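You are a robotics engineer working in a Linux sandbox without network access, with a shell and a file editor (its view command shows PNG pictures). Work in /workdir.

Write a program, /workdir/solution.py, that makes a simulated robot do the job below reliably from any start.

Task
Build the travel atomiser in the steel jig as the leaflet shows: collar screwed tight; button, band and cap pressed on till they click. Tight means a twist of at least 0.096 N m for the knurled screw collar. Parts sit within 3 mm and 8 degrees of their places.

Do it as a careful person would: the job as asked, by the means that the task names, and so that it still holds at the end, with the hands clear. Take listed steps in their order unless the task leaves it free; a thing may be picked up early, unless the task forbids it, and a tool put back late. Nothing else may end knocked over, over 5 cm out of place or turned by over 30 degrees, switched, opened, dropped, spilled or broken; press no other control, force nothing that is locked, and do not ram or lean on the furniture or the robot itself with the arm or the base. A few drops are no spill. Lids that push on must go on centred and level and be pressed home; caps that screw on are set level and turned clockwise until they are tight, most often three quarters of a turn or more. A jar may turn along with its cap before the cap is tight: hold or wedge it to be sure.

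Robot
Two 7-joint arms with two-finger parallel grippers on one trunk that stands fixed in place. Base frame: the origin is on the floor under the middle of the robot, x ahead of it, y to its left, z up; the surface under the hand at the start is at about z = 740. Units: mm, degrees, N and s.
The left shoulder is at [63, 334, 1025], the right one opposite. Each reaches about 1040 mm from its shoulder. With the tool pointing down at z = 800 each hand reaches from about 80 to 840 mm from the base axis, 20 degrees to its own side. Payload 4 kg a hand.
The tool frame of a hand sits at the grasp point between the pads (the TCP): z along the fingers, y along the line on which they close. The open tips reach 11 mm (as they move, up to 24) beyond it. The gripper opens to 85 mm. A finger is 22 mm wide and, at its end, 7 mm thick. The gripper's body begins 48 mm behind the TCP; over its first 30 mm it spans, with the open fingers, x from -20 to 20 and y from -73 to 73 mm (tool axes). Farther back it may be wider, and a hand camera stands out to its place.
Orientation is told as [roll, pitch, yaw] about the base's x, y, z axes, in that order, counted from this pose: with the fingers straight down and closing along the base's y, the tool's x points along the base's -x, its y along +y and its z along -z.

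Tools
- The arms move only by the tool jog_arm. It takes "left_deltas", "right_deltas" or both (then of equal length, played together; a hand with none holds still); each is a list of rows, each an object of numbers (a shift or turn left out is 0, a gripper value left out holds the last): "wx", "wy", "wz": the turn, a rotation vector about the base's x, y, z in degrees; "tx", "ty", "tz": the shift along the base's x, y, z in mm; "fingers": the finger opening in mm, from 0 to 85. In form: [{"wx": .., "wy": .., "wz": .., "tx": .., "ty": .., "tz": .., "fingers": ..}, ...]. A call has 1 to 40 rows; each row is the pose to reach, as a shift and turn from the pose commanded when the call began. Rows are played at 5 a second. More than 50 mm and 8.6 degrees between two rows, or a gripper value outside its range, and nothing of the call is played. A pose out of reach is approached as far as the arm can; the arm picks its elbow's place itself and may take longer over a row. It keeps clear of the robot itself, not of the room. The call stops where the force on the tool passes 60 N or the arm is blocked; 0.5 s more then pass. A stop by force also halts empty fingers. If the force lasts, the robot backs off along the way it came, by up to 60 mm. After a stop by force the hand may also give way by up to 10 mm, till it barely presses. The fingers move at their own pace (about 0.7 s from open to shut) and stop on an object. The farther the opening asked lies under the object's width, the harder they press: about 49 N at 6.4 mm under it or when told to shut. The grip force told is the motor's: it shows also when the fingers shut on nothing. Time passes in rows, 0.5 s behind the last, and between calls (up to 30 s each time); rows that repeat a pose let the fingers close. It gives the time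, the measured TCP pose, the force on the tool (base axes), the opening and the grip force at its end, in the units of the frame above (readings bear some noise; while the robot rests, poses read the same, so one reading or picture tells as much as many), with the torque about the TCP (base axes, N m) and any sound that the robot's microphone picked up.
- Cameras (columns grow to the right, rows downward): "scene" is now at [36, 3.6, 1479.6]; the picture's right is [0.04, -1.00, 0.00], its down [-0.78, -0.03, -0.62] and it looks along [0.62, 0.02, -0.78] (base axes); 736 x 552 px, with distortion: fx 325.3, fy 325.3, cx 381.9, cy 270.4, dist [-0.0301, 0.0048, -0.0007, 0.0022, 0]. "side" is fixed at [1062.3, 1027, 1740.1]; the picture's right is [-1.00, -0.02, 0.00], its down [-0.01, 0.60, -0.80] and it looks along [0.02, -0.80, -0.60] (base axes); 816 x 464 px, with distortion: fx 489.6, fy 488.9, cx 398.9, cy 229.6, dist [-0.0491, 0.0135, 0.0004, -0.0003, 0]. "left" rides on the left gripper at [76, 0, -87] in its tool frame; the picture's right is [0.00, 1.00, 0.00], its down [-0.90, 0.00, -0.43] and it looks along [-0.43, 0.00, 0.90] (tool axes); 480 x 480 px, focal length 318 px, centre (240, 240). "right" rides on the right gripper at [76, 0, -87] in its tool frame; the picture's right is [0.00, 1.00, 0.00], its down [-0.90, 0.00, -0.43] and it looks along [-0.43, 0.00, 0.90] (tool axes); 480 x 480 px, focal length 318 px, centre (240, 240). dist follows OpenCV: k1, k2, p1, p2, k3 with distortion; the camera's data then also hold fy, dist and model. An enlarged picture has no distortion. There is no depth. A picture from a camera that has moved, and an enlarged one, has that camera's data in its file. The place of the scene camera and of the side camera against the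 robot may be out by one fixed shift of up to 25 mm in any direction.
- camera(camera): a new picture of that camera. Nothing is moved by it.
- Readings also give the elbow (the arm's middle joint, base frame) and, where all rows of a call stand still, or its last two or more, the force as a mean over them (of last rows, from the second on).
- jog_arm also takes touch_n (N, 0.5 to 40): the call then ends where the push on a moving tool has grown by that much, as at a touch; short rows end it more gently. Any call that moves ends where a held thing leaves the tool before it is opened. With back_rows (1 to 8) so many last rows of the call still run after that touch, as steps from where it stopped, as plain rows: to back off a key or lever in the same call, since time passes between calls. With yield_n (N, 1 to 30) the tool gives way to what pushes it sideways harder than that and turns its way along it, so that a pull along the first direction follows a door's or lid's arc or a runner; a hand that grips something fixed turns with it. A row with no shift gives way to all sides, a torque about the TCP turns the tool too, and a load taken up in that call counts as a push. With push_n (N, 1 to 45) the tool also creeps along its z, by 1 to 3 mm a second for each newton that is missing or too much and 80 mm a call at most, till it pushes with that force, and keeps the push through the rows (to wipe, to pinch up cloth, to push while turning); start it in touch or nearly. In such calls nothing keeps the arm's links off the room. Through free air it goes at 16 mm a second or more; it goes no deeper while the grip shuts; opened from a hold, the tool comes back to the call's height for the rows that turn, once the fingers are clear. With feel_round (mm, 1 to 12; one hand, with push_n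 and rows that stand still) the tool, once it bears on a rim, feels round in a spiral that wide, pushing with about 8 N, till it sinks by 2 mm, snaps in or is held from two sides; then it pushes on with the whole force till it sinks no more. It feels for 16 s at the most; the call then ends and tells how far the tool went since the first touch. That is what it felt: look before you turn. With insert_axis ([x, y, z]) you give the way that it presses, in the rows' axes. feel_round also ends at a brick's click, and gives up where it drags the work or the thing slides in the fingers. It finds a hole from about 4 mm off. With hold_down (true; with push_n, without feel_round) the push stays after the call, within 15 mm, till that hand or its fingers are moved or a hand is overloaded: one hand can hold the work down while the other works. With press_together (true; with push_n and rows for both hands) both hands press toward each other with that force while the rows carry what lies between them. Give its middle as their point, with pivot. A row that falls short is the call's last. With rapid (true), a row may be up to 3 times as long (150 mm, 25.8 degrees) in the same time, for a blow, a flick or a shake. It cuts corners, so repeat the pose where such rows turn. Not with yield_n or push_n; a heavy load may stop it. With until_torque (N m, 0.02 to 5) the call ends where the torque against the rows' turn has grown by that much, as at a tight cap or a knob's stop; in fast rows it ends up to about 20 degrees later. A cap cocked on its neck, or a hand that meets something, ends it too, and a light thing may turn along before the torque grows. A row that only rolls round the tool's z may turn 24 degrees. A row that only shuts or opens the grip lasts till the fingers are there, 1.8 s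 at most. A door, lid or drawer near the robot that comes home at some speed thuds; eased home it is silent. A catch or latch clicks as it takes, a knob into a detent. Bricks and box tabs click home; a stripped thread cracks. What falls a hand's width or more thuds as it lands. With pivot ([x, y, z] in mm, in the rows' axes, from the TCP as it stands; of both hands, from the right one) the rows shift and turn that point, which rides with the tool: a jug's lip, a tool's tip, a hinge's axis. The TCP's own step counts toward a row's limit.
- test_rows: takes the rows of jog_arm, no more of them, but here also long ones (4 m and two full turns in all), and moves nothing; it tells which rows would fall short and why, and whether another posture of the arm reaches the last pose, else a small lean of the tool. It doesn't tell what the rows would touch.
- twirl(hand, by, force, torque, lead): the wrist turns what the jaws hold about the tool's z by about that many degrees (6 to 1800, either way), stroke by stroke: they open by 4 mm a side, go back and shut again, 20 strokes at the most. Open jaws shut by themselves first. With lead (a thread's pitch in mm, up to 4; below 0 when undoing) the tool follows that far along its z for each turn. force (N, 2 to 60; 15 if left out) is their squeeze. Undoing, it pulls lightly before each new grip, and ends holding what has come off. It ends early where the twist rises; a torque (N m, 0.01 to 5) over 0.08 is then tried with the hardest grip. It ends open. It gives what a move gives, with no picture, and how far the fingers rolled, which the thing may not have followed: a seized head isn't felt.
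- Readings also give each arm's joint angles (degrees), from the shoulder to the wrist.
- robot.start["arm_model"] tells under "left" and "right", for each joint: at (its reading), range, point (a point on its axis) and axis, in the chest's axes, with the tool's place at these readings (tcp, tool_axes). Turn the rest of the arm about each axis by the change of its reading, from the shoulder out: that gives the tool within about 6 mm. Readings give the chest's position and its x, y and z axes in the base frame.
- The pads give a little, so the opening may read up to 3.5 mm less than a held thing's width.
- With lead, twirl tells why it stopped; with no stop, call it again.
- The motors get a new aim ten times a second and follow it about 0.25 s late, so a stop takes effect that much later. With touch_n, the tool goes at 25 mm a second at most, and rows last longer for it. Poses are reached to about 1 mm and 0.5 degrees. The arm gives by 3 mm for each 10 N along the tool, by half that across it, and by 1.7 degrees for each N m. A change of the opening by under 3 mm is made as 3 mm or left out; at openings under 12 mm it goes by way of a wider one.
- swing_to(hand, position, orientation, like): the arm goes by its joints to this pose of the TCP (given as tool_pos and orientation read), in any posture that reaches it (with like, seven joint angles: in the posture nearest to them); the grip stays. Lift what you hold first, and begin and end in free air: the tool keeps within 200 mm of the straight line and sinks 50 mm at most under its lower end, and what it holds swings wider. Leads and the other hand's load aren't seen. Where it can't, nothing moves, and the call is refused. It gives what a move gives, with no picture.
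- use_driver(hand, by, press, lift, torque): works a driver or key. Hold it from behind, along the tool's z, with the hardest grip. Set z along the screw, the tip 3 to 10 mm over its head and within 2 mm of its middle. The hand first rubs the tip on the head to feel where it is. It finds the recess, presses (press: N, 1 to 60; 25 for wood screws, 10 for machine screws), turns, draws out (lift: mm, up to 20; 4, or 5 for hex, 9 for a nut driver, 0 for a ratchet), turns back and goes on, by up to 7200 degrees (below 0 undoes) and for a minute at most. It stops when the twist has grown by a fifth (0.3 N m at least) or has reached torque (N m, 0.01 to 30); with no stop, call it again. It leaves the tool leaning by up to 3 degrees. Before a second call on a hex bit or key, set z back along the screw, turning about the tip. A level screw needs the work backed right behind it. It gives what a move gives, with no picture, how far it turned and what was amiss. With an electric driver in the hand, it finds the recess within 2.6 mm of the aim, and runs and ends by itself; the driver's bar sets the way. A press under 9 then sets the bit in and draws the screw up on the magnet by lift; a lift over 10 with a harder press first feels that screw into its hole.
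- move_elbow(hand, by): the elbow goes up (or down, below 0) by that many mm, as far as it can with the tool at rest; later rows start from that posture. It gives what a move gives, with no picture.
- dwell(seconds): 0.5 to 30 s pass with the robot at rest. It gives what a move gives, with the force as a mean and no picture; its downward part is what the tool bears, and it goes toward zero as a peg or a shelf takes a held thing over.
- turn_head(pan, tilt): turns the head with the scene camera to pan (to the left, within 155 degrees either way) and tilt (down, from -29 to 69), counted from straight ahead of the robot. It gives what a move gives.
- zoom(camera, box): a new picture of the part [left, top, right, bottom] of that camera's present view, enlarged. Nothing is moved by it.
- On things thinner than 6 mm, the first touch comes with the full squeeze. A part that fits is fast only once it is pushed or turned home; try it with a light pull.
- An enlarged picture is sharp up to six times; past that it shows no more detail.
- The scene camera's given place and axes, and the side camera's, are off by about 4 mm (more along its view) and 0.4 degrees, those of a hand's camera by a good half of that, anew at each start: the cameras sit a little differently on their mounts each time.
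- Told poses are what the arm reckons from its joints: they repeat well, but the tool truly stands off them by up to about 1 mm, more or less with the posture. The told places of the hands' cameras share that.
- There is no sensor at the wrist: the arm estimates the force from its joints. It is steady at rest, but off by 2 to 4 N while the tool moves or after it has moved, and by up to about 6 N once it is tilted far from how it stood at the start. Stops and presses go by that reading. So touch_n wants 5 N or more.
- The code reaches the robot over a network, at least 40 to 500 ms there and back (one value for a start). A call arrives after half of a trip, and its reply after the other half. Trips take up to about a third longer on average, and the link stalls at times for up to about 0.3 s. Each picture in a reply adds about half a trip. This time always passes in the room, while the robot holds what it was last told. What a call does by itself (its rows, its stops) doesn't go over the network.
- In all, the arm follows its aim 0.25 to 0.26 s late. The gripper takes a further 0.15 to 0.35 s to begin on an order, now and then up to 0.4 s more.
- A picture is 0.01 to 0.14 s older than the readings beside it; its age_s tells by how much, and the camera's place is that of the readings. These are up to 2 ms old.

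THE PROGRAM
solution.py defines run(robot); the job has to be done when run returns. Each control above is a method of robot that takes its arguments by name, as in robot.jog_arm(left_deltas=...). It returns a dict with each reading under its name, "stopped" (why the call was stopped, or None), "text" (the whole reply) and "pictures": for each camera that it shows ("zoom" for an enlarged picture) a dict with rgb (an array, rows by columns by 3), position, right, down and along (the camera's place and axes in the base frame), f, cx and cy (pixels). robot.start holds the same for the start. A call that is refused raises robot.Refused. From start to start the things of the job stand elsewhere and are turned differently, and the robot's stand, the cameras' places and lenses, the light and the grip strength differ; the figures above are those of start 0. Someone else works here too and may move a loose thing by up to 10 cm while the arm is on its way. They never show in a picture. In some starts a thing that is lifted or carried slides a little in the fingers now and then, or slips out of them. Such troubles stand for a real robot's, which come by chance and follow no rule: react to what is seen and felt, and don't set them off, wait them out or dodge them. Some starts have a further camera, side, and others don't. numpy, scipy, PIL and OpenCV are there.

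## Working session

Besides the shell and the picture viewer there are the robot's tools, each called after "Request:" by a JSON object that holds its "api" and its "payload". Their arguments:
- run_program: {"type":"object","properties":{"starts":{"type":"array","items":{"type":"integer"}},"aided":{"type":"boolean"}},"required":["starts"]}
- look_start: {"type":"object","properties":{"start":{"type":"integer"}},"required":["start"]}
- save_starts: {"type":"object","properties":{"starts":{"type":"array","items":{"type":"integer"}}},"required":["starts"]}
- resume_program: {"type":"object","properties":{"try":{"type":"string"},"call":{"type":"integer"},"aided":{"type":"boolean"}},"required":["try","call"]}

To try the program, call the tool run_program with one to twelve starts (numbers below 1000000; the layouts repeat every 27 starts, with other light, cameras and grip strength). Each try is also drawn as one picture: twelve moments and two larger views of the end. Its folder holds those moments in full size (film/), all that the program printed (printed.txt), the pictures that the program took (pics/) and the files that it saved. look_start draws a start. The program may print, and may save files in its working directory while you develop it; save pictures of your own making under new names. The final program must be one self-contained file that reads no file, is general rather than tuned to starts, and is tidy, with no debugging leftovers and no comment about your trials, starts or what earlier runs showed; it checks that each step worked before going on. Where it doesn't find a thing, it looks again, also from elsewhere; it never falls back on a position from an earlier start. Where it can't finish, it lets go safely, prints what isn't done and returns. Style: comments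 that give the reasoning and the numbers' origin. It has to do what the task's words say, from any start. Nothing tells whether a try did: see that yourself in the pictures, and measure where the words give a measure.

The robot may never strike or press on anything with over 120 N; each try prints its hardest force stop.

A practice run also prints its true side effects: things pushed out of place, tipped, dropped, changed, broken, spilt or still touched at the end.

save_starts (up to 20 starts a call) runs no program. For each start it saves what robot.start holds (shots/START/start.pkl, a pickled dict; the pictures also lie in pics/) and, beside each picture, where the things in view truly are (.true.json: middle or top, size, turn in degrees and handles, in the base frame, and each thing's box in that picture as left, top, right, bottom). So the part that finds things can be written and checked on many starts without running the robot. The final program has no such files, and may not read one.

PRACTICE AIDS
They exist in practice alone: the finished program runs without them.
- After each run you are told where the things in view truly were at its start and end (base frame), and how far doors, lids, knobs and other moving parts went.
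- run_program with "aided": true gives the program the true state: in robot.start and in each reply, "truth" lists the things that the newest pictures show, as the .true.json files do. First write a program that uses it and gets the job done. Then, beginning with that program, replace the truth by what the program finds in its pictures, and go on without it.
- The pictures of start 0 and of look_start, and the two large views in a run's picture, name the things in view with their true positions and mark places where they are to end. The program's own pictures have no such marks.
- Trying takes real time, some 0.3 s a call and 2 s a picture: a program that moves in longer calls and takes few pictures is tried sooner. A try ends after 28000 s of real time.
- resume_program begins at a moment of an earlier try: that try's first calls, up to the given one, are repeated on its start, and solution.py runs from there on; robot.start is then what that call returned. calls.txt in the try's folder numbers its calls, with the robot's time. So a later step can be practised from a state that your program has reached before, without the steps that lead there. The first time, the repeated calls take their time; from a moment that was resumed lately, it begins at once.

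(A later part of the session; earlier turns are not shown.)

```bash
cd /workdir && wc -l src/*.py && cat src/g_job.py
```

```text
   277 src/a_geometry.py
    97 src/b_things.py
   249 src/c_arm.py
   295 src/d_views.py
   333 src/e_bench.py
   355 src/f_plan.py
   549 src/g_job.py
  2155 total


# ---------------------------------------------------------------------------------------------
# The job
# ---------------------------------------------------------------------------------------------

HIGH = 1130.0       # a TCP this high is over the leaflet, whatever the hand holds
TOUCH = 8.0         # N; twice what the force reading is off by on the move
MOST_PUSH = 45.0    # N; the most that a click takes
GENTLE_PUSH = 25.0  # N; for a part that merely sticks on its way down
TIGHT = 0.15        # N m; half as much again as is asked, for the reading's error
EMPTY = 0.5         # mm; empty jaws read the opening asked to 0.2 mm, and the soft seal adds 0.8 or more
PATIENCE = 7        # mishaps with one part before the job is given up


class Job:
    def __init__(self, robot):
        self.robot = robot
        self.arms = [Arm(robot, side) for side in ("left", "right")]
        self.bench = None
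        self.done = []      # the parts that are home, and were seen to be
        self.surveys = 0

    @property
    def clicks(self):
        return sum(arm.clicks for arm in self.arms)

    # ----- Getting about -----

    def withdraw(self, arm, goal):
        """Goes straight up and then, by the joints, to a pose high over the table."""
        up = shift(max(HIGH - arm.aim[2, 3], 0) * Z) @ arm.aim
        if arm.posture(up)[2] > 105:    # the wrist would reach its end, unless the tool rights itself
            up = turned(up, swing(up[:3, 2], -Z), up[:3, 3])
        if not arm.play(arm.within_reach(line(arm.aim, up, 150))) and arm.pose[2, 3] < HIGH - 60:
            raise Trouble(f"the {arm.side} arm cannot rise")
        arm.swing_to(goal)

    def follow_route(self, arm, goal, fingers):
        for path in routes(self.bench, arm, goal):
            if arm.can_follow(path):
                if not arm.play(path + [goal], fingers):
                    raise Trouble(f"the {arm.side} arm was stopped on its way")
                arm.keep_elbow_up()
                return True
        return False

    def park(self, arm):
        goal = frame(turn(140 * arm.sign * Z) @ DOWN, (430, 560 * arm.sign, HIGH + 20))
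        if norm(arm.pose[:3, 3] - goal[:3, 3]) > 20 and not (self.bench and self.follow_route(arm, goal, None)):
            self.withdraw(arm, goal)

    def travel(self, arm, goal, fingers=None):
        """Takes one hand to a pose in free air, with the other out of its way. The fingers
        close to the given opening as it sets out, but open to it only once it is there."""
        self.park(self.other(arm))
        narrower = fingers if fingers is not None and fingers < arm.opening else None
        if not self.follow_route(arm, goal, narrower):
            log("   no route", arm.side, arm.joints, arm.posture(arm.aim)[2:], arm.posture(goal)[2:])  #D
            self.withdraw(arm, arm.within_reach([shift(max(HIGH - goal[2, 3], 0) * Z) @ goal], REACH - 30)[0])
            if not self.follow_route(arm, goal, narrower):
                raise Trouble(f"the {arm.side} arm finds no way to where it is needed")
        arm.move_exactly(goal, fingers=fingers)

    def feel_to(self, arm, goal, touch=TOUCH):
        """Goes slowly to the goal until something is in the way, and returns how far short it fell."""
        way = unit(goal[:3, 3] - arm.aim[:3, 3])
        arm.move(goal, 25, touch_n=touch)
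        return (goal[:3, 3] - arm.pose[:3, 3]) @ way

    def other(self, arm):
        return self.arms[self.arms[0] is arm]

    def nearest_arm(self, point):
        return min(self.arms, key=lambda arm: norm(point - arm.shoulder))

    # ----- Finding things -----

    def get_bearings(self):
        """Finds the board and the leaflet from high above, and the cameras' true places on the hands."""
        views, pads = [], {}
        for x, y, azimuth in ((600, 170, 0), (520, 230, 25), (660, 150, -25)):
            for arm in self.arms:
                side = np.array([1, arm.sign, 1])
                self.withdraw(arm, looking(side * (x, y, 1250), side * (640, 170, TABLE), azimuth * arm.sign))
                arm.set_fingers(WIDE_OPEN)
                views.append(look(arm))
                if arm not in pads and (seen := find_pads(look(arm, with_hand=True))):
                    pads[arm] = seen
            board, board_support = find_board(views)
            leaflet, leaflet_support = find_leaflet(board, views)
            log("bearings", board_support, leaflet_support, len(pads), board[:3, 3], heading(board))  #D
            # In a pair of pictures the true board gets 900 mm of support and more, the leaflet 450.
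            if len(pads) == 2 and board_support > 300 * len(views) and leaflet_support > 120 * len(views):
                break
        else:
            raise Trouble("the board with the jig and the leaflet were not found")
        self.bench = Bench(board, leaflet)
        views += self.tour()
        self.bench.board = calibrate(board, views, list(pads.values()))
        self.bench.leaflet, _ = find_leaflet(self.bench.board, views)
        log("board", self.bench.board[:3, 3], heading(self.bench.board), [a.mount[:3, 3] for a in self.arms])  #D
        find_parts(self.bench, views)
        show_parts(self.bench, views)  #D

    def tour(self):
        """Pictures of each half of the board, and of the table round it, from three sides.
        Each further tour looks from other sides, and every third one farther out."""
        views, out = [], 150 + 40 * (self.surveys % 3)
        for arm in self.arms:
            half = arm.sign * np.sign(self.bench.board[1, 1])
            points = place(self.bench.board, grid([-160, -35, 90], half * (out + np.array([-150, 0, 150])), [0]))
            for azimuth in np.array([100, 0, -100]) * arm.sign + 50 * self.surveys:
                if (tool := viewpoint(self.bench, arm, points, Z + 0.36 * spin(azimuth)[:3, 0], 200 + out)) is not None:
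                    self.travel(arm, tool, WIDE_OPEN)
                    views.append(look(arm))
        self.surveys += 1
        return views

    def survey(self):
        """Looks the whole bench over again, since something is not where it was thought to be."""
        bench, views = self.bench, self.tour()
        board, share, _ = fit(BOARD, bench.board, views, [3, 3, 0, 0, 0, 1], (3.0, 2.0, 1.0, 0.6))
        log("survey: board", share, board[:3, 3] - bench.board[:3, 3])  #D
        if share < 0.3:
            board = fit(BOARD, find_board(views)[0], views, [3, 3, 3, 0, 0, 1], (3.0, 2.0, 1.0, 0.6)).pose
        bench.board = board
        bench.leaflet, _ = find_leaflet(board, views)
        find_parts(bench, views)
        show_parts(bench, views)  #D

    def close_views(self, arm, part, pose):
        """Two enlarged pictures of a part from opposite sides; of one that lies, toward its two ends.
        Where the given hand cannot get there, the other one looks."""
        middle, axis = place(pose, part.solid.middle), pose[:3, 2]
        level = unit(axis * [1, 1, 0] if abs(axis[2]) < 0.8 else np.cross(Z, middle - arm.shoulder))
        views = []
        for side in sorted((level, -level), key=lambda side: -side @ (arm.pose @ HAND_CAMERA)[:3, 3]):
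            for arm in (arm, self.other(arm)):
                if (tool := viewpoint(self.bench, arm, place(pose, part.sketch.hull), Z + 0.7 * side, 190, part)) is not None:
                    self.travel(arm, tool, WIDE_OPEN)
                    views.append(look(arm, middle, max(part.solid.radius + 15, 42)))
                    break
        if not views:
            raise Trouble(f"the {part.name} lies out of reach")
        return views

    def examine(self, arm, part):
        """Makes sure of a part from close by: that it is there, exactly where, and which way up."""
        bench, pose = self.bench, self.bench.pose_of(part)
        views = self.close_views(arm, part, pose)
        near = np.arange(-15, 16, 2.5)
        if part in bench.built:     # it may have slid down, or stuck, anywhere along its guide
            heights = np.arange(part.seat - 6, part.seat + part.slide + 12, 1.5) - bench.built[part][2, 3]
            guesses, steps = [pose], grid([-2, 0, 2], [-2, 0, 2], heights, [0], [0], [0])
        else:
            guesses, steps = [pose, pose @ part.upside_down][:2 - part.either_way_up], grid(near, near, near, [0], [0], [0])
        bench.forget(part)
        others, doubt = bench.things(), [3, 3, 3, 6, 6, 6]
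        apart = [view.besides(bench.stack()) for view in views]
        views = views if bench.on_guide(part, pose[None])[0] else apart     # a part in its place shares edges

        def worth(seen):
            return bench.credit(part, seen, views) + 0.04 * (seen is fits[0])

        fits = [best_fit(part, guess, steps, views, doubt, others=others) for guess in guesses]
        if max(map(worth, fits)) < SURE:
            fits += [fit(part.solid, guess, apart, doubt, others=others) for level in (True, False)
                     for guess in search(bench, part, [place(pose, part.solid.middle)], apart, level)]
        seen = max(fits, key=worth)
        credit = worth(seen)
        bench.note(part, seen.pose)
        log("   examine %.2f of" % seen.share, 100 * np.array([f.share for f in fits[:4]]).round(2), "moved", place(seen.pose, part.solid.middle) - place(pose, part.solid.middle), "tilt %.1f" % angle(seen.pose[:3, 2], Z), off(part, seen.pose), *(["IN", bench.built[part][:3, 3] - part.seat * Z, "%.1f" % wrap(heading(bench.built[part]), 90)] if part in bench.built else []))  #D
        keep("examine_" + part.name, views, [(part.solid, seen.pose)])  #D
        # Other edges can bear out up to half of a part that is missing. The glass shows faintly.
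        if credit < (FAINT if part is VIAL and part in bench.loose else 0.55):
            bench.forget(part)
            bench.mistaken.append((part, pose))
            raise Trouble(f"the {part.name} is not where it was expected")
        for other, at in bench.loose.items():
            if other is not part and views[0].shows(place(at, other.solid.middle)):
                seen = fit(other.solid, at, views, [2, 2, 2, 3, 3, 3], others=bench.things(but=other))
                if seen.share > PLAIN and seen.in_sight > 150:
                    bench.loose[other] = seen.pose

    def measure_stack(self, arm, upto):
        """Measures the jig and the parts in it up to the given one, from where the hand is now,
        so that what the arm is off by in this posture drops out."""
        bench = self.bench
        view = look(arm, place(bench.jig, (bench.stack_top + JIG.top) / 2 * Z), 70)
        held = [(arm.part.solid, arm.pose @ arm.part_pose)] if arm.part else []
        others = [(part.solid, at) for part, at in bench.loose.items()] + held
        seen = fit_about(Group(bench.stack(), view.eye), np.eye(4), [view], [2, 2, 0.3, 0, 0, 1.5], others=others)
        log("   jig %.2f %.0f" % seen[1:], (seen.pose @ bench.jig - bench.jig)[:3, 3], "%.1f" % heading(seen.pose))  #D
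        if seen.in_sight > 100:
            if seen.share < 0.35:
                raise Trouble("the jig is not where it was")
            bench.board = seen.pose @ bench.board
        for part in list(bench.built)[:PARTS.index(upto) + 1] if upto else []:
            # A part has 0.7 mm and 2.5 degrees of play on its guide.
            expected = bench.jig @ bench.built[part]
            guide = bench.guide_of(part)[1]
            expected[:2, 3] = (expected[:2, 3] + guide[:2, 3]) / 2
            seen = fit(part.solid, expected, [view], [0.6, 0.6, 0, 0, 0, 2.0], (1.0, 0.7, 0.5, 0.4),
                       others=bench.fixtures(but=part) + held)
            bench.built[part] = inv(bench.jig) @ (seen.pose if seen.share > 0.35 else expected)
            log("      %s %.2f %.0f" % (part.name, *seen[1:]), bench.built[part][:3, 3] - part.seat * Z, "%.1f" % wrap(heading(bench.built[part]), 90))  #D
        keep("stack", [view], bench.fixtures())  #D

    def measure_held(self, arm):
        """Measures how the part sits in the fingers. It can shift along the pads, most likely the
        way that it hung when lifted, and turn about the line between them, but hardly in any other way."""
        part, tool = arm.part, arm.pose
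        if arm.width < arm.opening + EMPTY:
            arm.part = None
            raise Trouble(f"the {part.name} is no longer between the fingers")
        view = look(arm, place(tool @ arm.part_pose, part.solid.middle), max(part.solid.radius + 10, 28), with_hand=True)
        squashed = np.diag([1, min((arm.width + 0.5) / part.width, 1) if part is SEAL else 1, 1, 1])
        lifted = arm.origin @ inv(arm.part_pose)
        down = -way_out(lifted) @ lifted[:3, :3]
        axes = np.stack([np.cross(Y, down), Y, down], 1)
        slides = grid(np.arange(-8, 9, 2), [0], np.arange(-10, 31, 2), [0], np.arange(-40, 41, 5), [0])
        slides = slides[under_pads(part, inv(nudged(arm.part_pose, slides, part.solid.middle, axes)))[1].any(1)]
        doubt = [1, 0.3, 0.6 if part is SEAL else 2.5, 1, 5, 1]     # rubber does not creep
        seen = best_fit(part, tool @ squashed @ arm.part_pose, slides, [view], doubt,
                        tool[:3, :3] @ axes, self.bench.fixtures(but=part))
        pose = inv(tool @ squashed) @ seen.pose
        pose = frame(Rotation.from_matrix(pose[:3, :3]).as_matrix(), pose[:3, 3])
        log("   held %.2f %.0f" % seen[1:], place(pose, part.solid.middle) - place(arm.part_pose, part.solid.middle), turn_between(arm.part_pose, pose), "w", arm.width, off(part, tool @ pose))  #D
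        keep("held_" + part.name, [view], [(part.solid, seen.pose)])  #D
        if seen.share > 0.3 and under_pads(part, inv(pose))[1].any():
            arm.part_pose = pose

    # ----- Moving parts -----

    def take(self, part, plan):
        arm, bench = plan.arm, self.bench
        tool = plan.start @ plan.grasp
        lift = shift(lift_for(part) * way_out(tool))
        bench.tried.append(tool)
        self.travel(arm, lift @ tool, plan.width + 2 * PLAY)
        view = look(arm, place(plan.start, part.solid.middle), max(part.solid.radius + 15, 42))
        seen = fit_about(part.solid, plan.start, [view], [1, 1, 0.4, 0.7, 0.7, 1.5], slacks=(1.0, 0.7, 0.5, 0.4),
                         others=bench.things(but=part))
        log("   hover %.2f %.0f" % seen[1:], place(seen.pose, part.solid.middle) - place(plan.start, part.solid.middle))  #D
        keep("hover_" + part.name, [view], [(part.solid, seen.pose)])  #D
        if seen.in_sight > 40:
            if seen.share < 0.3:
                raise Trouble(f"the {part.name} is no longer where it was")
            tool = seen.pose @ plan.grasp
        short = self.feel_to(arm, tool)
        if arm.stopped and short < 2.5:     # the tips found the ground a little early
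            tool = shift((short + 1) * way_out(tool)) @ tool
< truncated lines 263-275 >
...move(lift @ tool, 25, touch_n=20):
            raise Trouble(f"the {part.name} does not come free")

    def let_go(self, arm, width, lift):
        arm.part = None
        arm.set_fingers(width + 2 * PLAY)
        arm.move(lift @ arm.aim, 100)

    def fits_there(self, arm, pose, lift):
        """Whether the hand, as it holds its part now, can bring it to a pose, or so near
        that it will slide the rest of the way."""
        tool = shift(min(arm.part.slide / 2, 3) * Z) @ pose @ inv(arm.part_pose)
        return np.isfinite(reach_costs(self.bench, arm, tool[None], hand_balls(arm.width), lift, self.bench.things(but=arm.part))[0])

    def set_down(self, arm, width, goal):
        """Sets the held part down at a pose, by touch, and lets go of it."""
        part, tool = arm.part, goal @ inv(arm.part_pose)
        lift = shift(lift_for(part) * way_out(tool))
        self.travel(arm, lift @ tool)
        self.measure_held(arm)
        if self.fits_there(arm, goal, lift_for(part)):
            tool = goal @ inv(arm.part_pose)
        arm.move_exactly(lift @ tool)
        short = self.feel_to(arm, shift(-2 * way_out(tool)) @ tool)
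        log("   set down short %.1f" % short, arm.force)  #D
        self.bench.note(part, arm.pose @ arm.part_pose)
        self.let_go(arm, width, lift)

    def move_aside(self, part, plan):
        show_plan(part, plan, "aside")  #D
        self.take(part, plan)
        self.set_down(plan.arm, plan.width, plan.goal)

    def make_room(self, part):
        """Moves away a loose part that keeps the hands from the given one."""
        bench = self.bench
        for other in sorted(set(bench.loose) - {part}, key=lambda other: norm(bench.loose[other][:3, 3] - bench.loose[part][:3, 3]))[:3]:
            at = bench.loose.pop(other)
            helps = any(np.isfinite(plan(bench, self.arms, part).cost) for plan in (plan_into_jig, plan_aside))
            bench.loose[other] = at
            if helps:
                self.examine(self.nearest_arm(at[:3, 3]), other)
                if np.isfinite((plan := plan_aside(bench, self.arms, other)).cost):
                    return self.move_aside(other, plan)
        bench.mistaken.append((part, bench.loose.pop(part)))    # most likely it is not there at all
        raise Trouble(f"there is no way to take hold of the {part.name}")

    def bring(self, part, detours):
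        """Takes a loose part into the jig. If it lies too badly for that, it is set down better
        instead, but less readily with each such detour."""
        plan = plan_into_jig(self.bench, self.arms, part)
        show_plan(part, plan, "jig")  #D
        if plan.cost > HANDLING + 1.5:
            aside = plan_aside(self.bench, self.arms, part)
            if aside.cost + 2 * detours < plan.cost:
                return self.move_aside(part, aside)
        if not np.isfinite(plan.cost):
            return self.make_room(part)
        self.take(part, plan)
        self.set_in(part, plan)

    def set_in(self, part, plan):
        """Lowers the held part onto its guide. Where it catches, it tries a little to each side."""
        arm, bench = plan.arm, self.bench
        above = shift(headroom(bench, part) * Z)
        self.travel(arm, lookout(bench, arm, shift(10 * Z) @ above @ plan.goal @ inv(arm.part_pose)))
        self.measure_stack(arm, part.guide)
        self.measure_held(arm)
        goal = bench.resting_pose(part, plan.goal)
        # The parts stand loosely in each other. Once this one is on, it draws them back to the jig's axis.
        centring = shift((bench.jig[:3, 3] - goal[:3, 3]) * [1, 1, 0])
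        entry = shift(max(part.slide - 2.5, 3) * Z)
        if not self.fits_there(arm, centring @ goal, headroom(bench, part)):
            raise Trouble(f"the {part.name} has shifted too far in the fingers")
        arm.move_exactly(above @ goal @ inv(arm.part_pose))
        unloaded = arm.force
        bench.put_in(part, goal)    # should it slip now, it will most likely fall in
        for attempt, (x, y, yaw) in enumerate(NUDGES):
            tool = goal @ shift((x, y, 0)) @ spin(yaw * part.solid.square) @ inv(arm.part_pose)
            if x or y:
                arm.move_exactly(shift((arm.pose[2, 3] + 4 - tool[2, 3]) * Z) @ tool, 25)
            arm.play(line(arm.aim, entry @ tool, 25) + line(entry @ tool, shift(-1.5 * Z) @ centring @ tool, 25), touch_n=TOUCH)
            short = arm.pose[2, 3] - tool[2, 3]
            log("   in short %.1f" % short, (x, y, yaw), arm.force, "w", arm.width, off(part))  #D
            if part is PUMP and 5 < short < PUMP_TUBE - 1:      # its tube is in the seal, and can drag there
                self.bear_down(arm, centring @ tool, GENTLE_PUSH, unloaded)
                short = arm.pose[2, 3] - tool[2, 3]
                arm.ease_off()
            if short > 0.7 * part.slide:
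                self.measure_held(arm)
                short = (arm.pose @ arm.part_pose)[2, 3] - goal[2, 3]
            # From far enough in, a part finds its own way or can be pushed. The soft seal gives by
            # 2 mm where it catches, so more is asked of it at first.
            if short <= (1.5 + attempt / 4 if part is SEAL else 0.7 * part.slide):
                bench.put_in(part, centring @ goal)
                return self.let_go(arm, plan.width, shift(lift_in_jig(bench, part) * Z))
        arm.move(above @ goal @ inv(arm.part_pose), 25)
        bench.forget(part)
        raise Trouble(f"the {part.name} does not go in; it stops {short:.0f} mm short")

    # ----- Making parts fast -----

    def bear_down(self, arm, lowest, most, unloaded):
        """Pushes down toward a tool pose until something clicks, or the push is the given force.

        The arm gives about 1 mm to a newton along the push, and skews sideways as it does,
        which would tip the parts. So the push grows in steps, and each step takes out the skew.
        """
        clicks, tips = arm.clicks, tip(arm.width) * Z
        while arm.clicks == clicks and arm.pose[2, 3] > lowest[2, 3] + 1 and (force := arm.force - unloaded)[2] < most:
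            skew = place(lowest, tips) - place(arm.pose, tips)
            log("      press", force, "z %.1f" % (arm.pose[2, 3] - lowest[2, 3]), skew[:2], (arm.aim - arm.pose)[:3, 3])  #D
            step = shift([*np.clip(skew[:2] + force[:2] / 10, -1.5, 1.5), -3]) @ arm.aim
            if not arm.play([step, step]):
                break

    def press_home(self, part, most, by_wall):
        """Presses a part down until it clicks, with the given force at most."""
        bench, plan = self.bench, plan_press(self.bench, self.arms, part, by_wall)
        show_plan(part, plan, "press")  #D
        if not np.isfinite(plan.cost):
            raise Trouble(f"no hand can press on the {part.name}")
        arm, lift = plan.arm, shift(press_lift(bench, part, by_wall) * Z)
        self.travel(arm, lift @ bench.upright(part) @ plan.grasp, max(plan.width, 30))      # open, to see past them
        self.measure_stack(arm, part)
        tool = bench.upright(part) @ plan.grasp
        arm.set_fingers(plan.width)
        arm.move_exactly(lift @ tool)
        unloaded = arm.force
        short = self.feel_to(arm, tool)
        if short < (2.5 if by_wall else 4):
            if by_wall:
                arm.set_fingers(0)
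            # The aim lies 5 mm beyond the seat, as the parts and the pads give under the push.
            self.bear_down(arm, shift((part.seat - bench.built[part][2, 3] - 5) * Z) @ tool, most, unloaded)
            log("   pressed short %.1f" % short, arm.force - unloaded, arm.clicks, off(part))  #D
            arm.ease_off()
        self.let_go(arm, part.width if by_wall else 1.25 * plan.width, lift)    # a tip may have slid off a ring

    def screw_tight(self):
        """Turns the collar clockwise, stroke by stroke, until it takes the twist asked for.

        The tool turns about the collar's axis, not its own, as it may have to lean. The light
        grip slips before the thread can strip. A twist fades as soon as the hand rests, so it is
        not taken from the readings but tried with a short twirl, which feels it on the move.
        """
        bench, plan = self.bench, plan_stroke(self.bench, self.arms)
        show_plan(COLLAR, plan, "screw")  #D
        if not np.isfinite(plan.cost):
            raise Trouble("no hand can turn the collar")
        arm, lift, shut, tight = plan.arm, shift(lift_for(COLLAR) * Z), plan.width - 2.5, False

        def tool(degrees, height):
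            return bench.jig @ shift([*bench.built[COLLAR][:2, 3], height]) @ plan.start @ spin(-degrees) @ plan.grasp

        def arc(first, last, height, sinking=0.0):
            shares = np.linspace(0, 1, int(abs(last - first) / 8) + 2)
            return [tool(first + s * (last - first), height - s * sinking) for s in (*shares, 1)]

        height = np.clip(bench.built[COLLAR][2, 3], COLLAR.seat, COLLAR.seat + COLLAR.proud)
        self.travel(arm, lift @ tool(0, height), plan.width + 2 * PLAY)
        self.measure_stack(arm, COLLAR)
        if self.feel_to(arm, tool(0, height)) > 2.5:
            arm.move(lift @ tool(0, height), 60)
            raise Trouble("the fingers met something on their way to the collar")
        for stroke in range(15):        # the thread has three turns, or 11 strokes
            sinking = min(THREAD_PITCH * STROKE / 360, height - COLLAR.seat)
            turned_well = arm.play([tool(0, height - 1), *arc(0, STROKE, height - 1, sinking)], shut) and arm.width > shut + 0.3
            log("      stroke %d w %.1f" % (stroke, arm.width), off(COLLAR))  #D
            height -= sinking
            arm.set_fingers(plan.width + 2 * PLAY)
            if not turned_well:
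                break
            arm.play(arc(STROKE, STROKE / 2, height))
            if height < COLLAR.seat + 0.1 and (tight := arm.resists(TIGHT)):
                # The twist has taken the parts to the end of their play; turn them back to its middle.
                arm.move_exactly(tool(STROKE / 2, height))
                arm.set_fingers(shut)
                arm.move(tool(STROKE / 2 - 5, height), 20)
                break
            arm.play(line(arm.aim, tool(STROKE / 2, height), 100) + arc(STROKE / 2, 0, height), plan.width + 2 * PLAY)
        bench.built[COLLAR][2, 3] = height
        self.let_go(arm, plan.width, lift)
        return tight

    # ----- The whole -----

    def advance(self, part, so_far):
        """Looks at a part and does the next thing that it needs. Returns whether it needs nothing more."""
        bench = self.bench
        if bench.pose_of(part) is None:
            bench.mistaken = [wrong for wrong in bench.mistaken if wrong[0] is not part]    # perhaps too hastily
            raise Trouble(f"the {part.name} was not found")
        at = bench.pose_of(part)[:3, 3]
        if part in bench.built:
            arm = min(self.arms, key=lambda arm: norm(arm.pose[:3, 3] - at))
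        else:
            arm = plan_into_jig(bench, self.arms, part).arm or self.nearest_arm(at)
        self.examine(arm, part)

        if part in bench.built:
            # The pictures give a height to 1.5 mm, so only the click or the twist tells that a part is fast.
            high, margin = bench.built[part][2, 3] - part.seat, 3 if so_far.presses else 2
            fast = so_far.tight if part is COLLAR else self.clicks > so_far.clicks or not part.proud
            stuck = high > part.proud + margin
            if fast and abs(high) < margin:
                bench.built[part] = shift(-high * Z) @ inv(bench.jig) @ bench.upright(part)
                return True
            if high > -3 and so_far.presses < (1 if stuck else 3):
                so_far.presses += 1
                if part is COLLAR and not stuck:
                    so_far.tight = self.screw_tight()
                else:
                    # The finger tips find too little room on top of the pump, the collar and the sleeve. A
                    # button that cocks under them stays straight between the pads, which hold only about 20 N.
                    by_wall = part in (PUMP, COLLAR, SLEEVE) or (part is BUTTON and so_far.presses == 2)
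                    self.press_home(part, MOST_PUSH if part.proud and not stuck else GENTLE_PUSH, by_wall)
                return False
            bench.loose[part] = bench.jig @ bench.built.pop(part)   # it has to come out again

        so_far.clicks, so_far.presses, so_far.tight = self.clicks, 0, False
        so_far.handlings += 1
        self.bring(part, so_far.handlings - 1)
        return False

    def fit_part(self, part):
        """Brings one part home, whatever happens to it on the way."""
        so_far = SimpleNamespace(clicks=self.clicks, presses=0, tight=False, handlings=0)
        mishaps, upset = 0, False
        for _ in range(3 * PATIENCE):
            log("==", part.name, mishaps, clock(self))  #D
            try:
                if upset:
                    self.put_back()
                    if part not in self.bench.built:
                        self.survey()
                upset = False
                if self.advance(part, so_far):
                    return
            except (Trouble, self.robot.Refused) as trouble:
                print(f"At the {part.name}: {trouble}.")
                mishaps, upset = mishaps + 1, True
                if mishaps == PATIENCE:
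                    break
        raise Trouble(f"the {part.name} could not be fitted")

    def put_back(self):
        """Whatever a hand still holds goes back to where it came from."""
        for arm in self.arms:
            if arm.part:
                self.bench.forget(arm.part)
                self.set_down(arm, arm.width + 3, arm.origin)

    def clear_away(self):
        """Lets go of everything and takes the hands out of the way, as far as that can be done."""
        for step in (self.put_back, *(partial(self.park, arm) for arm in self.arms)):
            try:
                step()
            except (Trouble, self.robot.Refused) as trouble:
                print(f"While clearing away: {trouble}.")

    def work(self):
        if not resume(self):  #D
            self.get_bearings()  #D
        # self.get_bearings()  #F
        for part in PARTS[len(self.done):]:
            self.fit_part(part)
            self.done.append(part)


# Shifts (mm) and turns (degrees) to try where a part catches. The lead-ins are 1.2 mm wide or more.
NUDGES = [(0, 0, 0), (1.2, 0, 0), (-1.2, 0, 0), (0, 1.2, 2.5), (0, -1.2, -2.5),
          (1.6, 1.6, 0), (-1.6, -1.6, 0), (-1.6, 1.6, -2.5), (1.6, -1.6, 2.5)]


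def run(robot):
    job = Job(robot)
    try:
        job.work()
    except (Trouble, robot.Refused) as trouble:
        print(f"Stopped: {trouble}.")
    job.clear_away()
    missing = [part.name for part in PARTS if part not in job.done]
    print(f"Not done: {', '.join(missing)}." if missing else "The atomiser is built.")
```

```bash
cd /workdir && sed -n 255,280p src/g_job.py && cat src/b_things.py src/c_arm.py
```

```text
        elif arm.stopped:
            arm.move(lift @ tool, 100)
            raise Trouble(f"the fingers met something {short:.0f} mm short of the {part.name}")
        arm.set_fingers(plan.width - part.squeeze)
        log("   grip short %.1f w %.1f" % (short, arm.width), arm.force)  #D
        if not arm.opening + EMPTY < arm.width < plan.width + 2:
            width = arm.width
            self.let_go(arm, plan.width, lift)
            raise Trouble(f"the fingers closed to {width:.0f} mm, which is not the {part.name}'s width")
        arm.part, arm.part_pose, arm.origin = part, inv(plan.grasp), plan.start
        bench.forget(part)
        if not arm.move(lift @ tool, 25, touch_n=20):
            raise Trouble(f"the {part.name} does not come free")

    def let_go(self, arm, width, lift):
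        arm.part = None
        arm.set_fingers(width + 2 * PLAY)
        arm.move(lift @ arm.aim, 100)

    def fits_there(self, arm, pose, lift):
        """Whether the hand, as it holds its part now, can bring it to a pose, or so near
        that it will slide the rest of the way."""
        tool = shift(min(arm.part.slide / 2, 3) * Z) @ pose @ inv(arm.part_pose)
        return np.isfinite(reach_costs(self.bench, arm, tool[None], hand_balls(arm.width), lift, self.bench.things(but=arm.part))[0])

    def set_down(self, arm, width, goal):


# ---------------------------------------------------------------------------------------------
# The things of the job. Their sizes were measured in enlarged hand-camera pictures.
# ---------------------------------------------------------------------------------------------

def square(*profile, glass=False):
    return Piece(True, profile, glass)


def round_(*profile, glass=False):
    return Piece(False, profile, glass)


def is_red(rgb):
    """The seal has about three times as much red as green; wood, brass and copper have 1.8 at most."""
    return rgb[..., 0] > 2 * rgb[..., 1:].max(-1) + 5


def is_black(rgb):
    """The button has 0.1 to 0.35 of the brightness of a picture's light things."""
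    return rgb.max(-1) < 0.4 * np.percentile(rgb.max(-1), 90)


class Part:
    """One part: its shape, where the pads may take it, and how it goes into the atomiser.

    wall:    half width, lower end and upper end of the wall that the pads take
    seat:    height of its foot over the jig's foot once it is home
    proud:   how much higher it comes to rest before it is pressed or screwed home
    slide:   how far it slides down to that rest, from the last rim on which it can catch
    guide:   the part that it must be centred on (the jig if there is none)
    squeeze: how far under its width the jaws are told to close; 6.4 mm is the full 49 N
    colour:  for a part that is too small for its shape to be proof enough
    """

    def __init__(self, name, pieces, wall, seat, slide, guide=None, proud=0.0, squeeze=6.0, colour=None,
                 either_way_up=False):
        self.name, self.wall, self.width, self.squeeze = name, wall[1:], 2 * wall[0], squeeze
        self.seat, self.slide, self.guide, self.proud, self.either_way_up = seat, slide, guide, proud, either_way_up
        size = max(np.ptp(piece.profile[:, 1]) + 2 * piece.profile[:, 0].max() for piece in pieces)
        self.solid = Solid(pieces, step=np.clip(size / 30, 1.0, 2.5))
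        self.sketch = Solid(pieces, step=np.clip(size / 14, 2.5, 5.0), least_gap=2.2)   # for searching
        self.solid.colour = self.sketch.colour = colour
        self.upside_down = turned(np.eye(4), 180 * Y, self.solid.middle)
        self.spins = spin(np.arange(0, 360, 90 if self.solid.square else 15))
        self.twins = np.vstack([self.spins, self.spins @ self.upside_down]) if either_way_up else self.spins


CASE = Part("case", [square((0, 0), (17.2, 0), (17.2, 20), (14.75, 20, 0.5), (14.75, 61.7), (13.4, 61.7),
                            (12.2, 60.4), (12.2, 4, 0), (0, 4))],
            wall=(14.75, 20, 61.7), seat=8.0, slide=15.0)
VIAL = Part("vial", [square((0, 0), (11.6, 0), (11.6, 69.6), (0, 69.6), glass=True),
                     round_((8, 69.6, 0.5), (8, 79.6), (5.8, 79.6, 0.5), (5.8, 69.6, 0), glass=True),
                     square((0, 4), (9, 4), (9, 58), (0, 58))],     # the scent in it
            wall=(11.6, 0, 69.6), seat=12.0, slide=57.0, guide=CASE, squeeze=4.0)
SEAL = Part("neck seal", [round_((8, 5), (8, 10), (4.25, 10), (2.7, 8.5), (2.7, 0, 0.5), (5.3, 0), (5.3, 5, 0.5))],
            wall=(8.0, 5, 10), seat=87.0, slide=5.0, guide=VIAL, colour=is_red)
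PUMP = Part("pump", [round_((0, 0), (2, 0), (2, 58, 0.5), (8, 58), (8, 61), (6, 61, 0.5), (6, 72), (5, 73),
                            (2.25, 73, 0.5), (2.25, 78.6), (0, 78.6))],
            wall=(6.0, 61, 72), seat=39.0, slide=48.0, guide=SEAL)
COLLAR = Part("collar", [round_((11.6, 0), (11.6, 18), (6.9, 18), (6.9, 15.5, 0.3), (8.8, 15.5, 0), (8.8, 0))],
              wall=(11.6, 0, 18), seat=85.2, proud=6.0, slide=5.0, guide=PUMP)
BUTTON = Part("button", [round_((7, 0), (7, 13), (6, 14), (0, 14), (0, 6), (2.8, 6, 0), (2.8, 0))],
              wall=(7.0, 0, 13), seat=112.2, proud=2.0, slide=3.5, guide=PUMP, colour=is_black)
SLEEVE = Part("sleeve", [square((18.15, 0), (18.15, 32.5), (16.5, 32.5), (15.3, 31.3), (15.3, 1.2), (16.5, 0))],
              wall=(18.15, 0, 32.5), seat=28.0, slide=41.0, guide=CASE, squeeze=4.0, either_way_up=True)
BAND = Part("band", [square((18.5, 0), (18.5, 9.2), (16.5, 9.2), (15.3, 8), (15.3, 1.2), (16.5, 0))],
            wall=(18.5, 0, 9.2), seat=60.7, proud=1.8, slide=7.0, guide=CASE, either_way_up=True)
CAP = Part("cap", [square((17.1, 0), (17.1, 58.4), (16.8, 58.5, 0), (16.8, 62.6), (0, 62.6), (0, 59.6),
                          (12.4, 59.6, 0), (12.4, 1.6), (14, 0))],
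           wall=(17.1, 0, 62.6), seat=70.3, proud=1.7, slide=9.5, guide=VIAL)
PUMP_TUBE, THREAD_PITCH = 58.0, 2.0
PARTS = [CASE, VIAL, SEAL, PUMP, COLLAR, BUTTON, SLEEVE, BAND, CAP]     # in the leaflet's order

JIG_PIECES = [square((0, 0), (45, 0, 0.3), (45, 23.2), (19.9, 23.2), (17.9, 21.1), (17.9, 8, 0.3), (0, 8))]
JIG = Solid(JIG_PIECES, step=3.0)
JIG_SKETCH = Solid(JIG_PIECES, step=6.0, least_gap=3.0)

# The board's frame lies in the middle of its top, with y along it and x from the leaflet toward
# the jig. The jig and the wooden posts that hold the seal and the pump are fixed to it.
BOARD_HALF, BOARD_THICK = np.array([110.0, 220.0]), 12.0
JIG_ON_BOARD = shift((30, 0, 0))
CORNERS = np.array([(1, 1, 0), (-1, 1, 0), (-1, -1, 0), (1, -1, 0)])
BOARD = Wires(outline(CORNERS * [*BOARD_HALF, 0] - 2.2 * Z)     # its edges are rounded, and show that much lower
              + outline(place(JIG_ON_BOARD, CORNERS * 44.8 + 23.1 * Z)), step=5.0)
POSTS = {SEAL: (Solid([round_((12.2, 0), (12.2, 11), (6, 11, 0), (6, 0, 0))], step=2.0), shift((60, -100, 0)), 7.0),
         PUMP: (Solid([round_((10, 0), (10, 62), (3, 62, 0), (3, 0, 0))], step=2.5), shift((-45, 170, 0)), 4.0)}
# Each: the post, its place on the board, and how high over the board its part's foot hangs.
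# The seal's post is taken 1 mm lower than it is, as the pads may rest on it to get all of the rim.

# The leaflet is an A3 sheet on a stand, leaning back. Its frame lies on the table under the
# middle of its lower edge, with x out of its face and y along that edge.
LEAFLET_HALF, LEAFLET_HIGH, LEAFLET_DEEP, LEAFLET_FOOT = 210.0, 266.0, 196.0, 6.5 * Z
LEAFLET_OUT, _, LEAFLET_UP = turn(-30 * Y).T
LEAFLET = Wires(outline([LEAFLET_FOOT + LEAFLET_HALF * side * Y + up * LEAFLET_UP
                         for side, up in ((1, 0), (-1, 0), (-1, 297), (1, 297))]), step=8.0)


# ---------------------------------------------------------------------------------------------
# The hand and the arm
# ---------------------------------------------------------------------------------------------

DOWN = np.diag([-1.0, 1.0, -1.0])       # the tool's axes at orientation [0, 0, 0]
PAD_HALF, PAD_LONG, PAD_THICK = 11.0, 37.5, 7.0
WIDE_OPEN = 85.0

# The hand camera in the tool frame, as told: its axes are the picture's right, down and along.
HAND_CAMERA = frame(np.array([[0, 1, 0], [-0.9029, 0, -0.4299], [-0.4299, 0, 0.9029]]).T, (76, 0, -87))
HAND_F, HAND_SIZE = 318.2, 480


def tip(opening):
    """How far the finger tips reach beyond the TCP: 11 mm when open, 24 mm when shut.

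    Each pad rides on a link of 57.5 mm that stands straight at an opening of 11 mm.
    """
    return np.sqrt(57.5 ** 2 - (opening / 2 - 5.5) ** 2) - 33.0


def hand_balls(opening):
    """The hand as balls (x, y, z, radius) in the tool frame, the pads' first.

    The sizes come from pictures of the hand. From the knuckles back the balls are a few mm
    too large, as those parts swing wider when the tool is a little off.
    """
    y, t = opening / 2, tip(opening)
    pad = [(x, y + 3.5, t - back, 3.5) for x in (-7.5, 0, 7.5) for back in (3.5, 10, 18, 26, 34)]
    pad += [(x, y + out, t, 0) for x in (-PAD_HALF, PAD_HALF) for out in (0, PAD_THICK)]
    links = [(0, y + 7, t - back, 7) for back in (13, 22, 32)]
    links += [(x, y + 9, t - 45, 8) for x in (-9, 9)]
    for s in (0, 0.35, 0.7, 1):
        links += [(x, (1 - s) * (y + 24) + s * 63, (1 - s) * (t - 52) - s * 80, 12) for x in (-6, 6)]
    links += [(x, 0.6 * (y + 9) + 5, 0.6 * (t - 45) - 32, 9) for x in (-13, 13)]
    body = [(x, side, -58, 12) for x in (-9, 9) for side in (-24, -8, 8, 24)]
    body += [(0, side, -88, 25) for side in (-22, 22)]
    body += [(0, 0, -back, 44) for back in (130, 165, 200, 240)] + [(0, 0, -WRIST, 58)]
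    body += [(-43, 0, -92, 22), (-43, 0, -112, 22), (82, 0, -97, 28), (55, 0, -110, 14)]     # fittings, camera
    body += [(58, side, -150, 31) for side in (-26, 26)]
    mirror = [1, -1, 1, 1]
    return np.vstack([pad, np.multiply(pad, mirror), links, np.multiply(links, mirror), body])


PAD_BALLS = 38

# The edges of the wide open pads that the hand's own camera sees, measured in its pictures.
PADS = Wires([np.multiply(edge, (1, side, 1)) for side in (1, -1) for edge in (
    [(11.25, 44.2, 5.8), (11.25, 44.2, -26.7)], [(11.25, 49.35, 6.8), (11.25, 49.35, -26.7)],
    [(11.25, 44.9, 7.8), (11.25, 48.6, 7.8)], [(11.25, 44.9, -27.9), (11.25, 48.6, -27.9)],
    [(7, 42.6, 10.95), (-7, 42.6, 10.95)], [(-10.4, 42.6, 3.8), (-10.4, 42.6, -26.7)])], step=1.5)

# From robot.start["arm_model"]: shoulder to elbow, elbow to wrist, wrist to TCP.
UPPER_ARM, FOREARM, WRIST = 420.8, 314.4, 309.5
REACH = 729.0       # of the wrist; at the full 735 mm the elbow is straight and the arm loses control


class Arm:
    """One arm: its readings, a model of its posture, and moves to poses in the base frame."""

    def __init__(self, robot, side):
        self.robot, self.side = robot, side
        self.sign = 1 if side == "left" else -1
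        self.model = {key: np.array(value) for key, value in robot.start["arm_model"][side].items()}
        self.chest = shift(robot.start["chest position"])
        self.shoulder = place(self.chest, np.r_[self.model["point"][0, :2], self.model["point"][1, 2]])
        self.mount = np.eye(4)      # the hand camera's true pose in its told frame
        self.opening = WIDE_OPEN    # as last asked for
        self.part = None            # what the hand holds,
        self.part_pose = None       # its pose in the tool frame,
        self.origin = None          # and the pose that it was taken from
        self.clicks = 0
        self.read(robot.start)
        self.aim = self.pose        # rows count from the pose last asked for, not from the one read

    def read(self, reply):
        def value(name):
            return np.array(reply[f"{self.side}_{name}"], float)

        axes = Rotation.from_euler("xyz", value("orientation"), degrees=True).as_matrix() @ DOWN
        self.pose = frame(axes, value("tool_pos"))
        self.force, self.elbow = value("contact_force"), value("elbow")
        self.width, self.joints = float(value("grip_width")), value("joint angles")
        self.stopped, self.text = reply["stopped"], reply["text"]
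        self.clicks += any(line.startswith("heard") and ("snap" in line or "click" in line)
                           for line in self.text.splitlines())

    def posture(self, poses):
        """For tool poses: the wrist's place from the shoulder, the forearm's direction, and the
        wrist's bend (joint 6) and roll (joint 7), with the elbow up and a little outward."""
        along = poses[..., :3, 2]
        wrist = poses[..., :3, 3] - WRIST * along - self.shoulder
        way = unit(wrist)
        d = np.clip(norm(wrist, axis=-1), 150, UPPER_ARM + FOREARM - 0.1)[..., None]
        ahead = (d ** 2 + UPPER_ARM ** 2 - FOREARM ** 2) / (2 * d)
        out = unit(np.cross(Z, way))
        up = unit(np.cross(way, out) + 0.3 * self.sign * out)
        forearm = unit((d - ahead) * way - np.sqrt(UPPER_ARM ** 2 - ahead ** 2) * up)
        roll = np.degrees(np.arctan2(-(forearm * poses[..., :3, 1]).sum(-1), (forearm * poses[..., :3, 0]).sum(-1)))
        return wrist, forearm, angle(forearm, along), roll

    def forearms(self, path):
        """The forearm's true directions along a path from here. The arm makes each step with the
        least turn of its joints, and so its elbow drifts from the place that `posture` gives it."""
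        model, joints, found = self.model, self.joints, []
        for goal in [*path, path[-1]]:
            T, points, axes = self.chest, [], []
            for point, axis, change in zip(model["point"], model["axis"], joints - model["at"]):
                points.append(place(T, point))
                axes.append(T[:3, :3] @ axis)
                T = T @ turned(np.eye(4), change * axis, point)
            tool = T @ frame(model["tool_axes"].T, model["tcp"])
            rates = np.c_[np.radians(np.cross(axes, tool[:3, 3] - points)), axes].T
            joints = joints + np.linalg.pinv(rates) @ np.r_[goal[:3, 3] - tool[:3, 3], turn_between(tool, goal)]
            found.append(unit(points[5] - points[3]))       # from the elbow to the wrist
        return np.array(found[1:])

    def keep_elbow_up(self):
        wrist, forearm, _, _ = self.posture(self.pose)
        sunk = (self.shoulder + wrist - FOREARM * forearm - self.elbow)[2]
        if sunk > 15:
            log("      elbow sunk %.0f" % sunk)  #D
            self.read(self.robot.move_elbow(hand=self.side, by=float(sunk + 8)))

    def strain(self, poses):
        """0 for easy poses, rising toward the joints' ends (117 and 175 degrees), else infinite."""
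        wrist, _, bend, roll = self.posture(poses)
        reach, roll = norm(wrist, axis=-1), abs(roll)
        cost = (np.maximum(reach - 690, 0) / 30) ** 2 + (np.maximum(bend - 95, 0) / 15) ** 2
        cost += (np.maximum(roll - 120, 0) / 35) ** 2 + (np.maximum(35 - bend, 0) / 15) ** 2
        possible = (reach < REACH) & (reach > 330) & (bend < 112) & (bend > 12) & (roll < 163)
        possible &= self.sign * (wrist + self.shoulder)[..., 1] > -280      # beyond, the other hand waits
        return np.where(possible, cost, np.inf)

    def within_reach(self, path, limit=REACH - 8):
        """The path, drawn level toward the shoulder wherever the wrist would be too far out."""
        wrist = self.posture(np.array(path))[0]
        level = wrist * [1, 1, 0]
        excess = np.maximum(norm(level, axis=1) - np.sqrt(np.maximum(limit ** 2 - wrist[:, 2] ** 2, 0)), 0)
        return list(shift(-unit(level) * excess[:, None]) @ path)

    def rows(self, poses, fingers=None):
        rows, last = [], np.zeros(3)
        for T in poses:
            twist = turn_between(self.aim, T)
            last = min(twist, twist - 360 * unit(twist), key=lambda v: norm(v - last))  # may pass a half turn
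            step = np.r_[T[:3, 3] - self.aim[:3, 3], last]
            rows.append(dict(zip(("tx", "ty", "tz", "wx", "wy", "wz"), map(float, step))))
            if fingers is not None:
                rows[-1]["fingers"] = float(fingers)
        return {self.side + "_deltas": rows}

    def can_follow(self, poses):
        """Asks the robot whether its joints allow this path."""
        picked = np.unique(np.linspace(0, len(poses) - 1, 30).round().astype(int))
        return "fall short" not in self.robot.test_rows(**self.rows([poses[i] for i in picked]))["text"]

    def play(self, poses, fingers=None, **guard):
        """Plays one pose to a row. Returns whether the last one was reached without a stop."""
        if fingers is not None:
            self.opening = fingers
        for first in range(0, len(poses), 40):
            chunk = poses[first:first + 40]
            self.read(self.robot.jog_arm(**self.rows(chunk, fingers), **guard))
            if self.stopped or "out of reach" in self.text:
                self.aim = self.pose
                if self.part and "left the tool" in self.text:
                    part, self.part = self.part, None
                    raise Trouble(f"the {part.name} slipped out of the fingers")
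                return False
            self.aim = chunk[-1]
        return True

    def move(self, goal, speed=200.0, fingers=None, **guard):
        return self.play(line(self.aim, goal, speed), fingers, **guard)

    def move_exactly(self, goal, speed=100.0, fingers=None):
        """A move in free air that ends within half a mm of the goal, if the arm can.

        The arm leaves out a last step under 1 mm or 0.5 degrees, so the move ends with a larger
        one, from above, and with a row at rest for the arm to catch up.
        """
        before = frame(turn(1.2 * goal[:3, 2]) @ goal[:3, :3], goal[:3, 3] + 2.5 * Z)
        for _ in range(2):
            if not self.play(line(self.aim, before, speed) + [goal, goal], fingers):
                raise Trouble(f"the {self.side} arm was stopped in what seemed free air")
            if norm(self.pose[:3, 3] - goal[:3, 3]) < 0.6 and norm(turn_between(self.pose, goal)) < 0.5:
                break
            self.aim = self.pose

    def set_fingers(self, opening):
        self.play([self.aim] * 3, np.clip(opening, 0, WIDE_OPEN))

    def ease_off(self):
        """Takes back a push, by asking for the pose that the tool has."""
        self.move(self.pose, 100)

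    def resists(self, torque):
        """Whether what stands between the fingers takes this twist, clockwise about the tool's axis."""
        self.read(self.robot.twirl(hand=self.side, by=15, force=20, torque=torque, lead=THREAD_PITCH))
        self.aim = self.pose
        log("      twirl", [l for l in self.text.splitlines() if not l.startswith(("left_", "right_", "chest", "head", "t:"))], self.width)  #D
        return "rose to the torque" in self.text

    def swing_to(self, goal):
        """Goes by the joints, and so into the elbow-up posture that `posture` reckons with."""
        roll, bend = self.posture(goal)[3], self.posture(goal)[2]
        like = np.array([0, 30, -30 * self.sign, 75, 15 * self.sign, bend, roll * self.sign])
        angles = Rotation.from_matrix(goal[:3, :3] @ DOWN).as_euler("xyz", degrees=True)
        self.read(self.robot.swing_to(hand=self.side, position=goal[:3, 3].tolist(), orientation=angles.tolist(),
                                      like=like.tolist()))
        self.aim = self.pose

    def across(self, start, goal):
        """Rows from pose to pose, with the tool rolling the way round that joint 7 allows."""
        lean = swing(start[:3, 2], goal[:3, 2])
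        short_roll = heading((turn(lean) @ start[:3, :3]).T @ goal[:3, :3])
        way = goal[:3, 3] - start[:3, 3]

        def path(roll):
            n = int(max(1, np.ceil(norm(way) / 36), np.ceil((norm(lean) + abs(roll)) / 8.4)))
            s = np.arange(n + 1)[:, None] / n
            return frame(turn(s * lean) @ start[:3, :3] @ turn(s * roll * Z), start[:3, 3] + s * way)

        rolls = np.unwrap(self.posture(path(short_roll))[3], period=360)
        now = self.sign * self.joints[6]
        end = rolls[-1] - rolls[0] + now + wrap(rolls[0] - now)
        return list(path(short_roll + wrap(end) - end)[1:])


def line(start, goal, speed):
    """Rows straight from pose to pose. A row lasts 0.2 s and may turn by 8.6 degrees."""
    way, twist = goal[:3, 3] - start[:3, 3], turn_between(start, goal)
    n = int(max(1, np.ceil(norm(way) / (0.2 * speed)), np.ceil(norm(twist) / min(8, 0.1 * speed))))
    s = np.arange(1, n + 1)[:, None] / n
    return list(frame(turn(s * twist) @ start[:3, :3], start[:3, 3] + s * way))


def looking(eye, target, azimuth):
    """Tool poses that put the camera at the eye, with the picture's top toward the azimuth.

    The fingers fill the picture's lower third, so the target is put 10 degrees over its middle.
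    """
    along = unit(np.subtract(target, eye))
    right = unit(np.cross(along, spin(azimuth)[..., :3, 0]))
    axes = np.stack([right, np.cross(along, right), along], -1) @ turn(-10 * X)
    return frame(axes, eye) @ inv(HAND_CAMERA)
```

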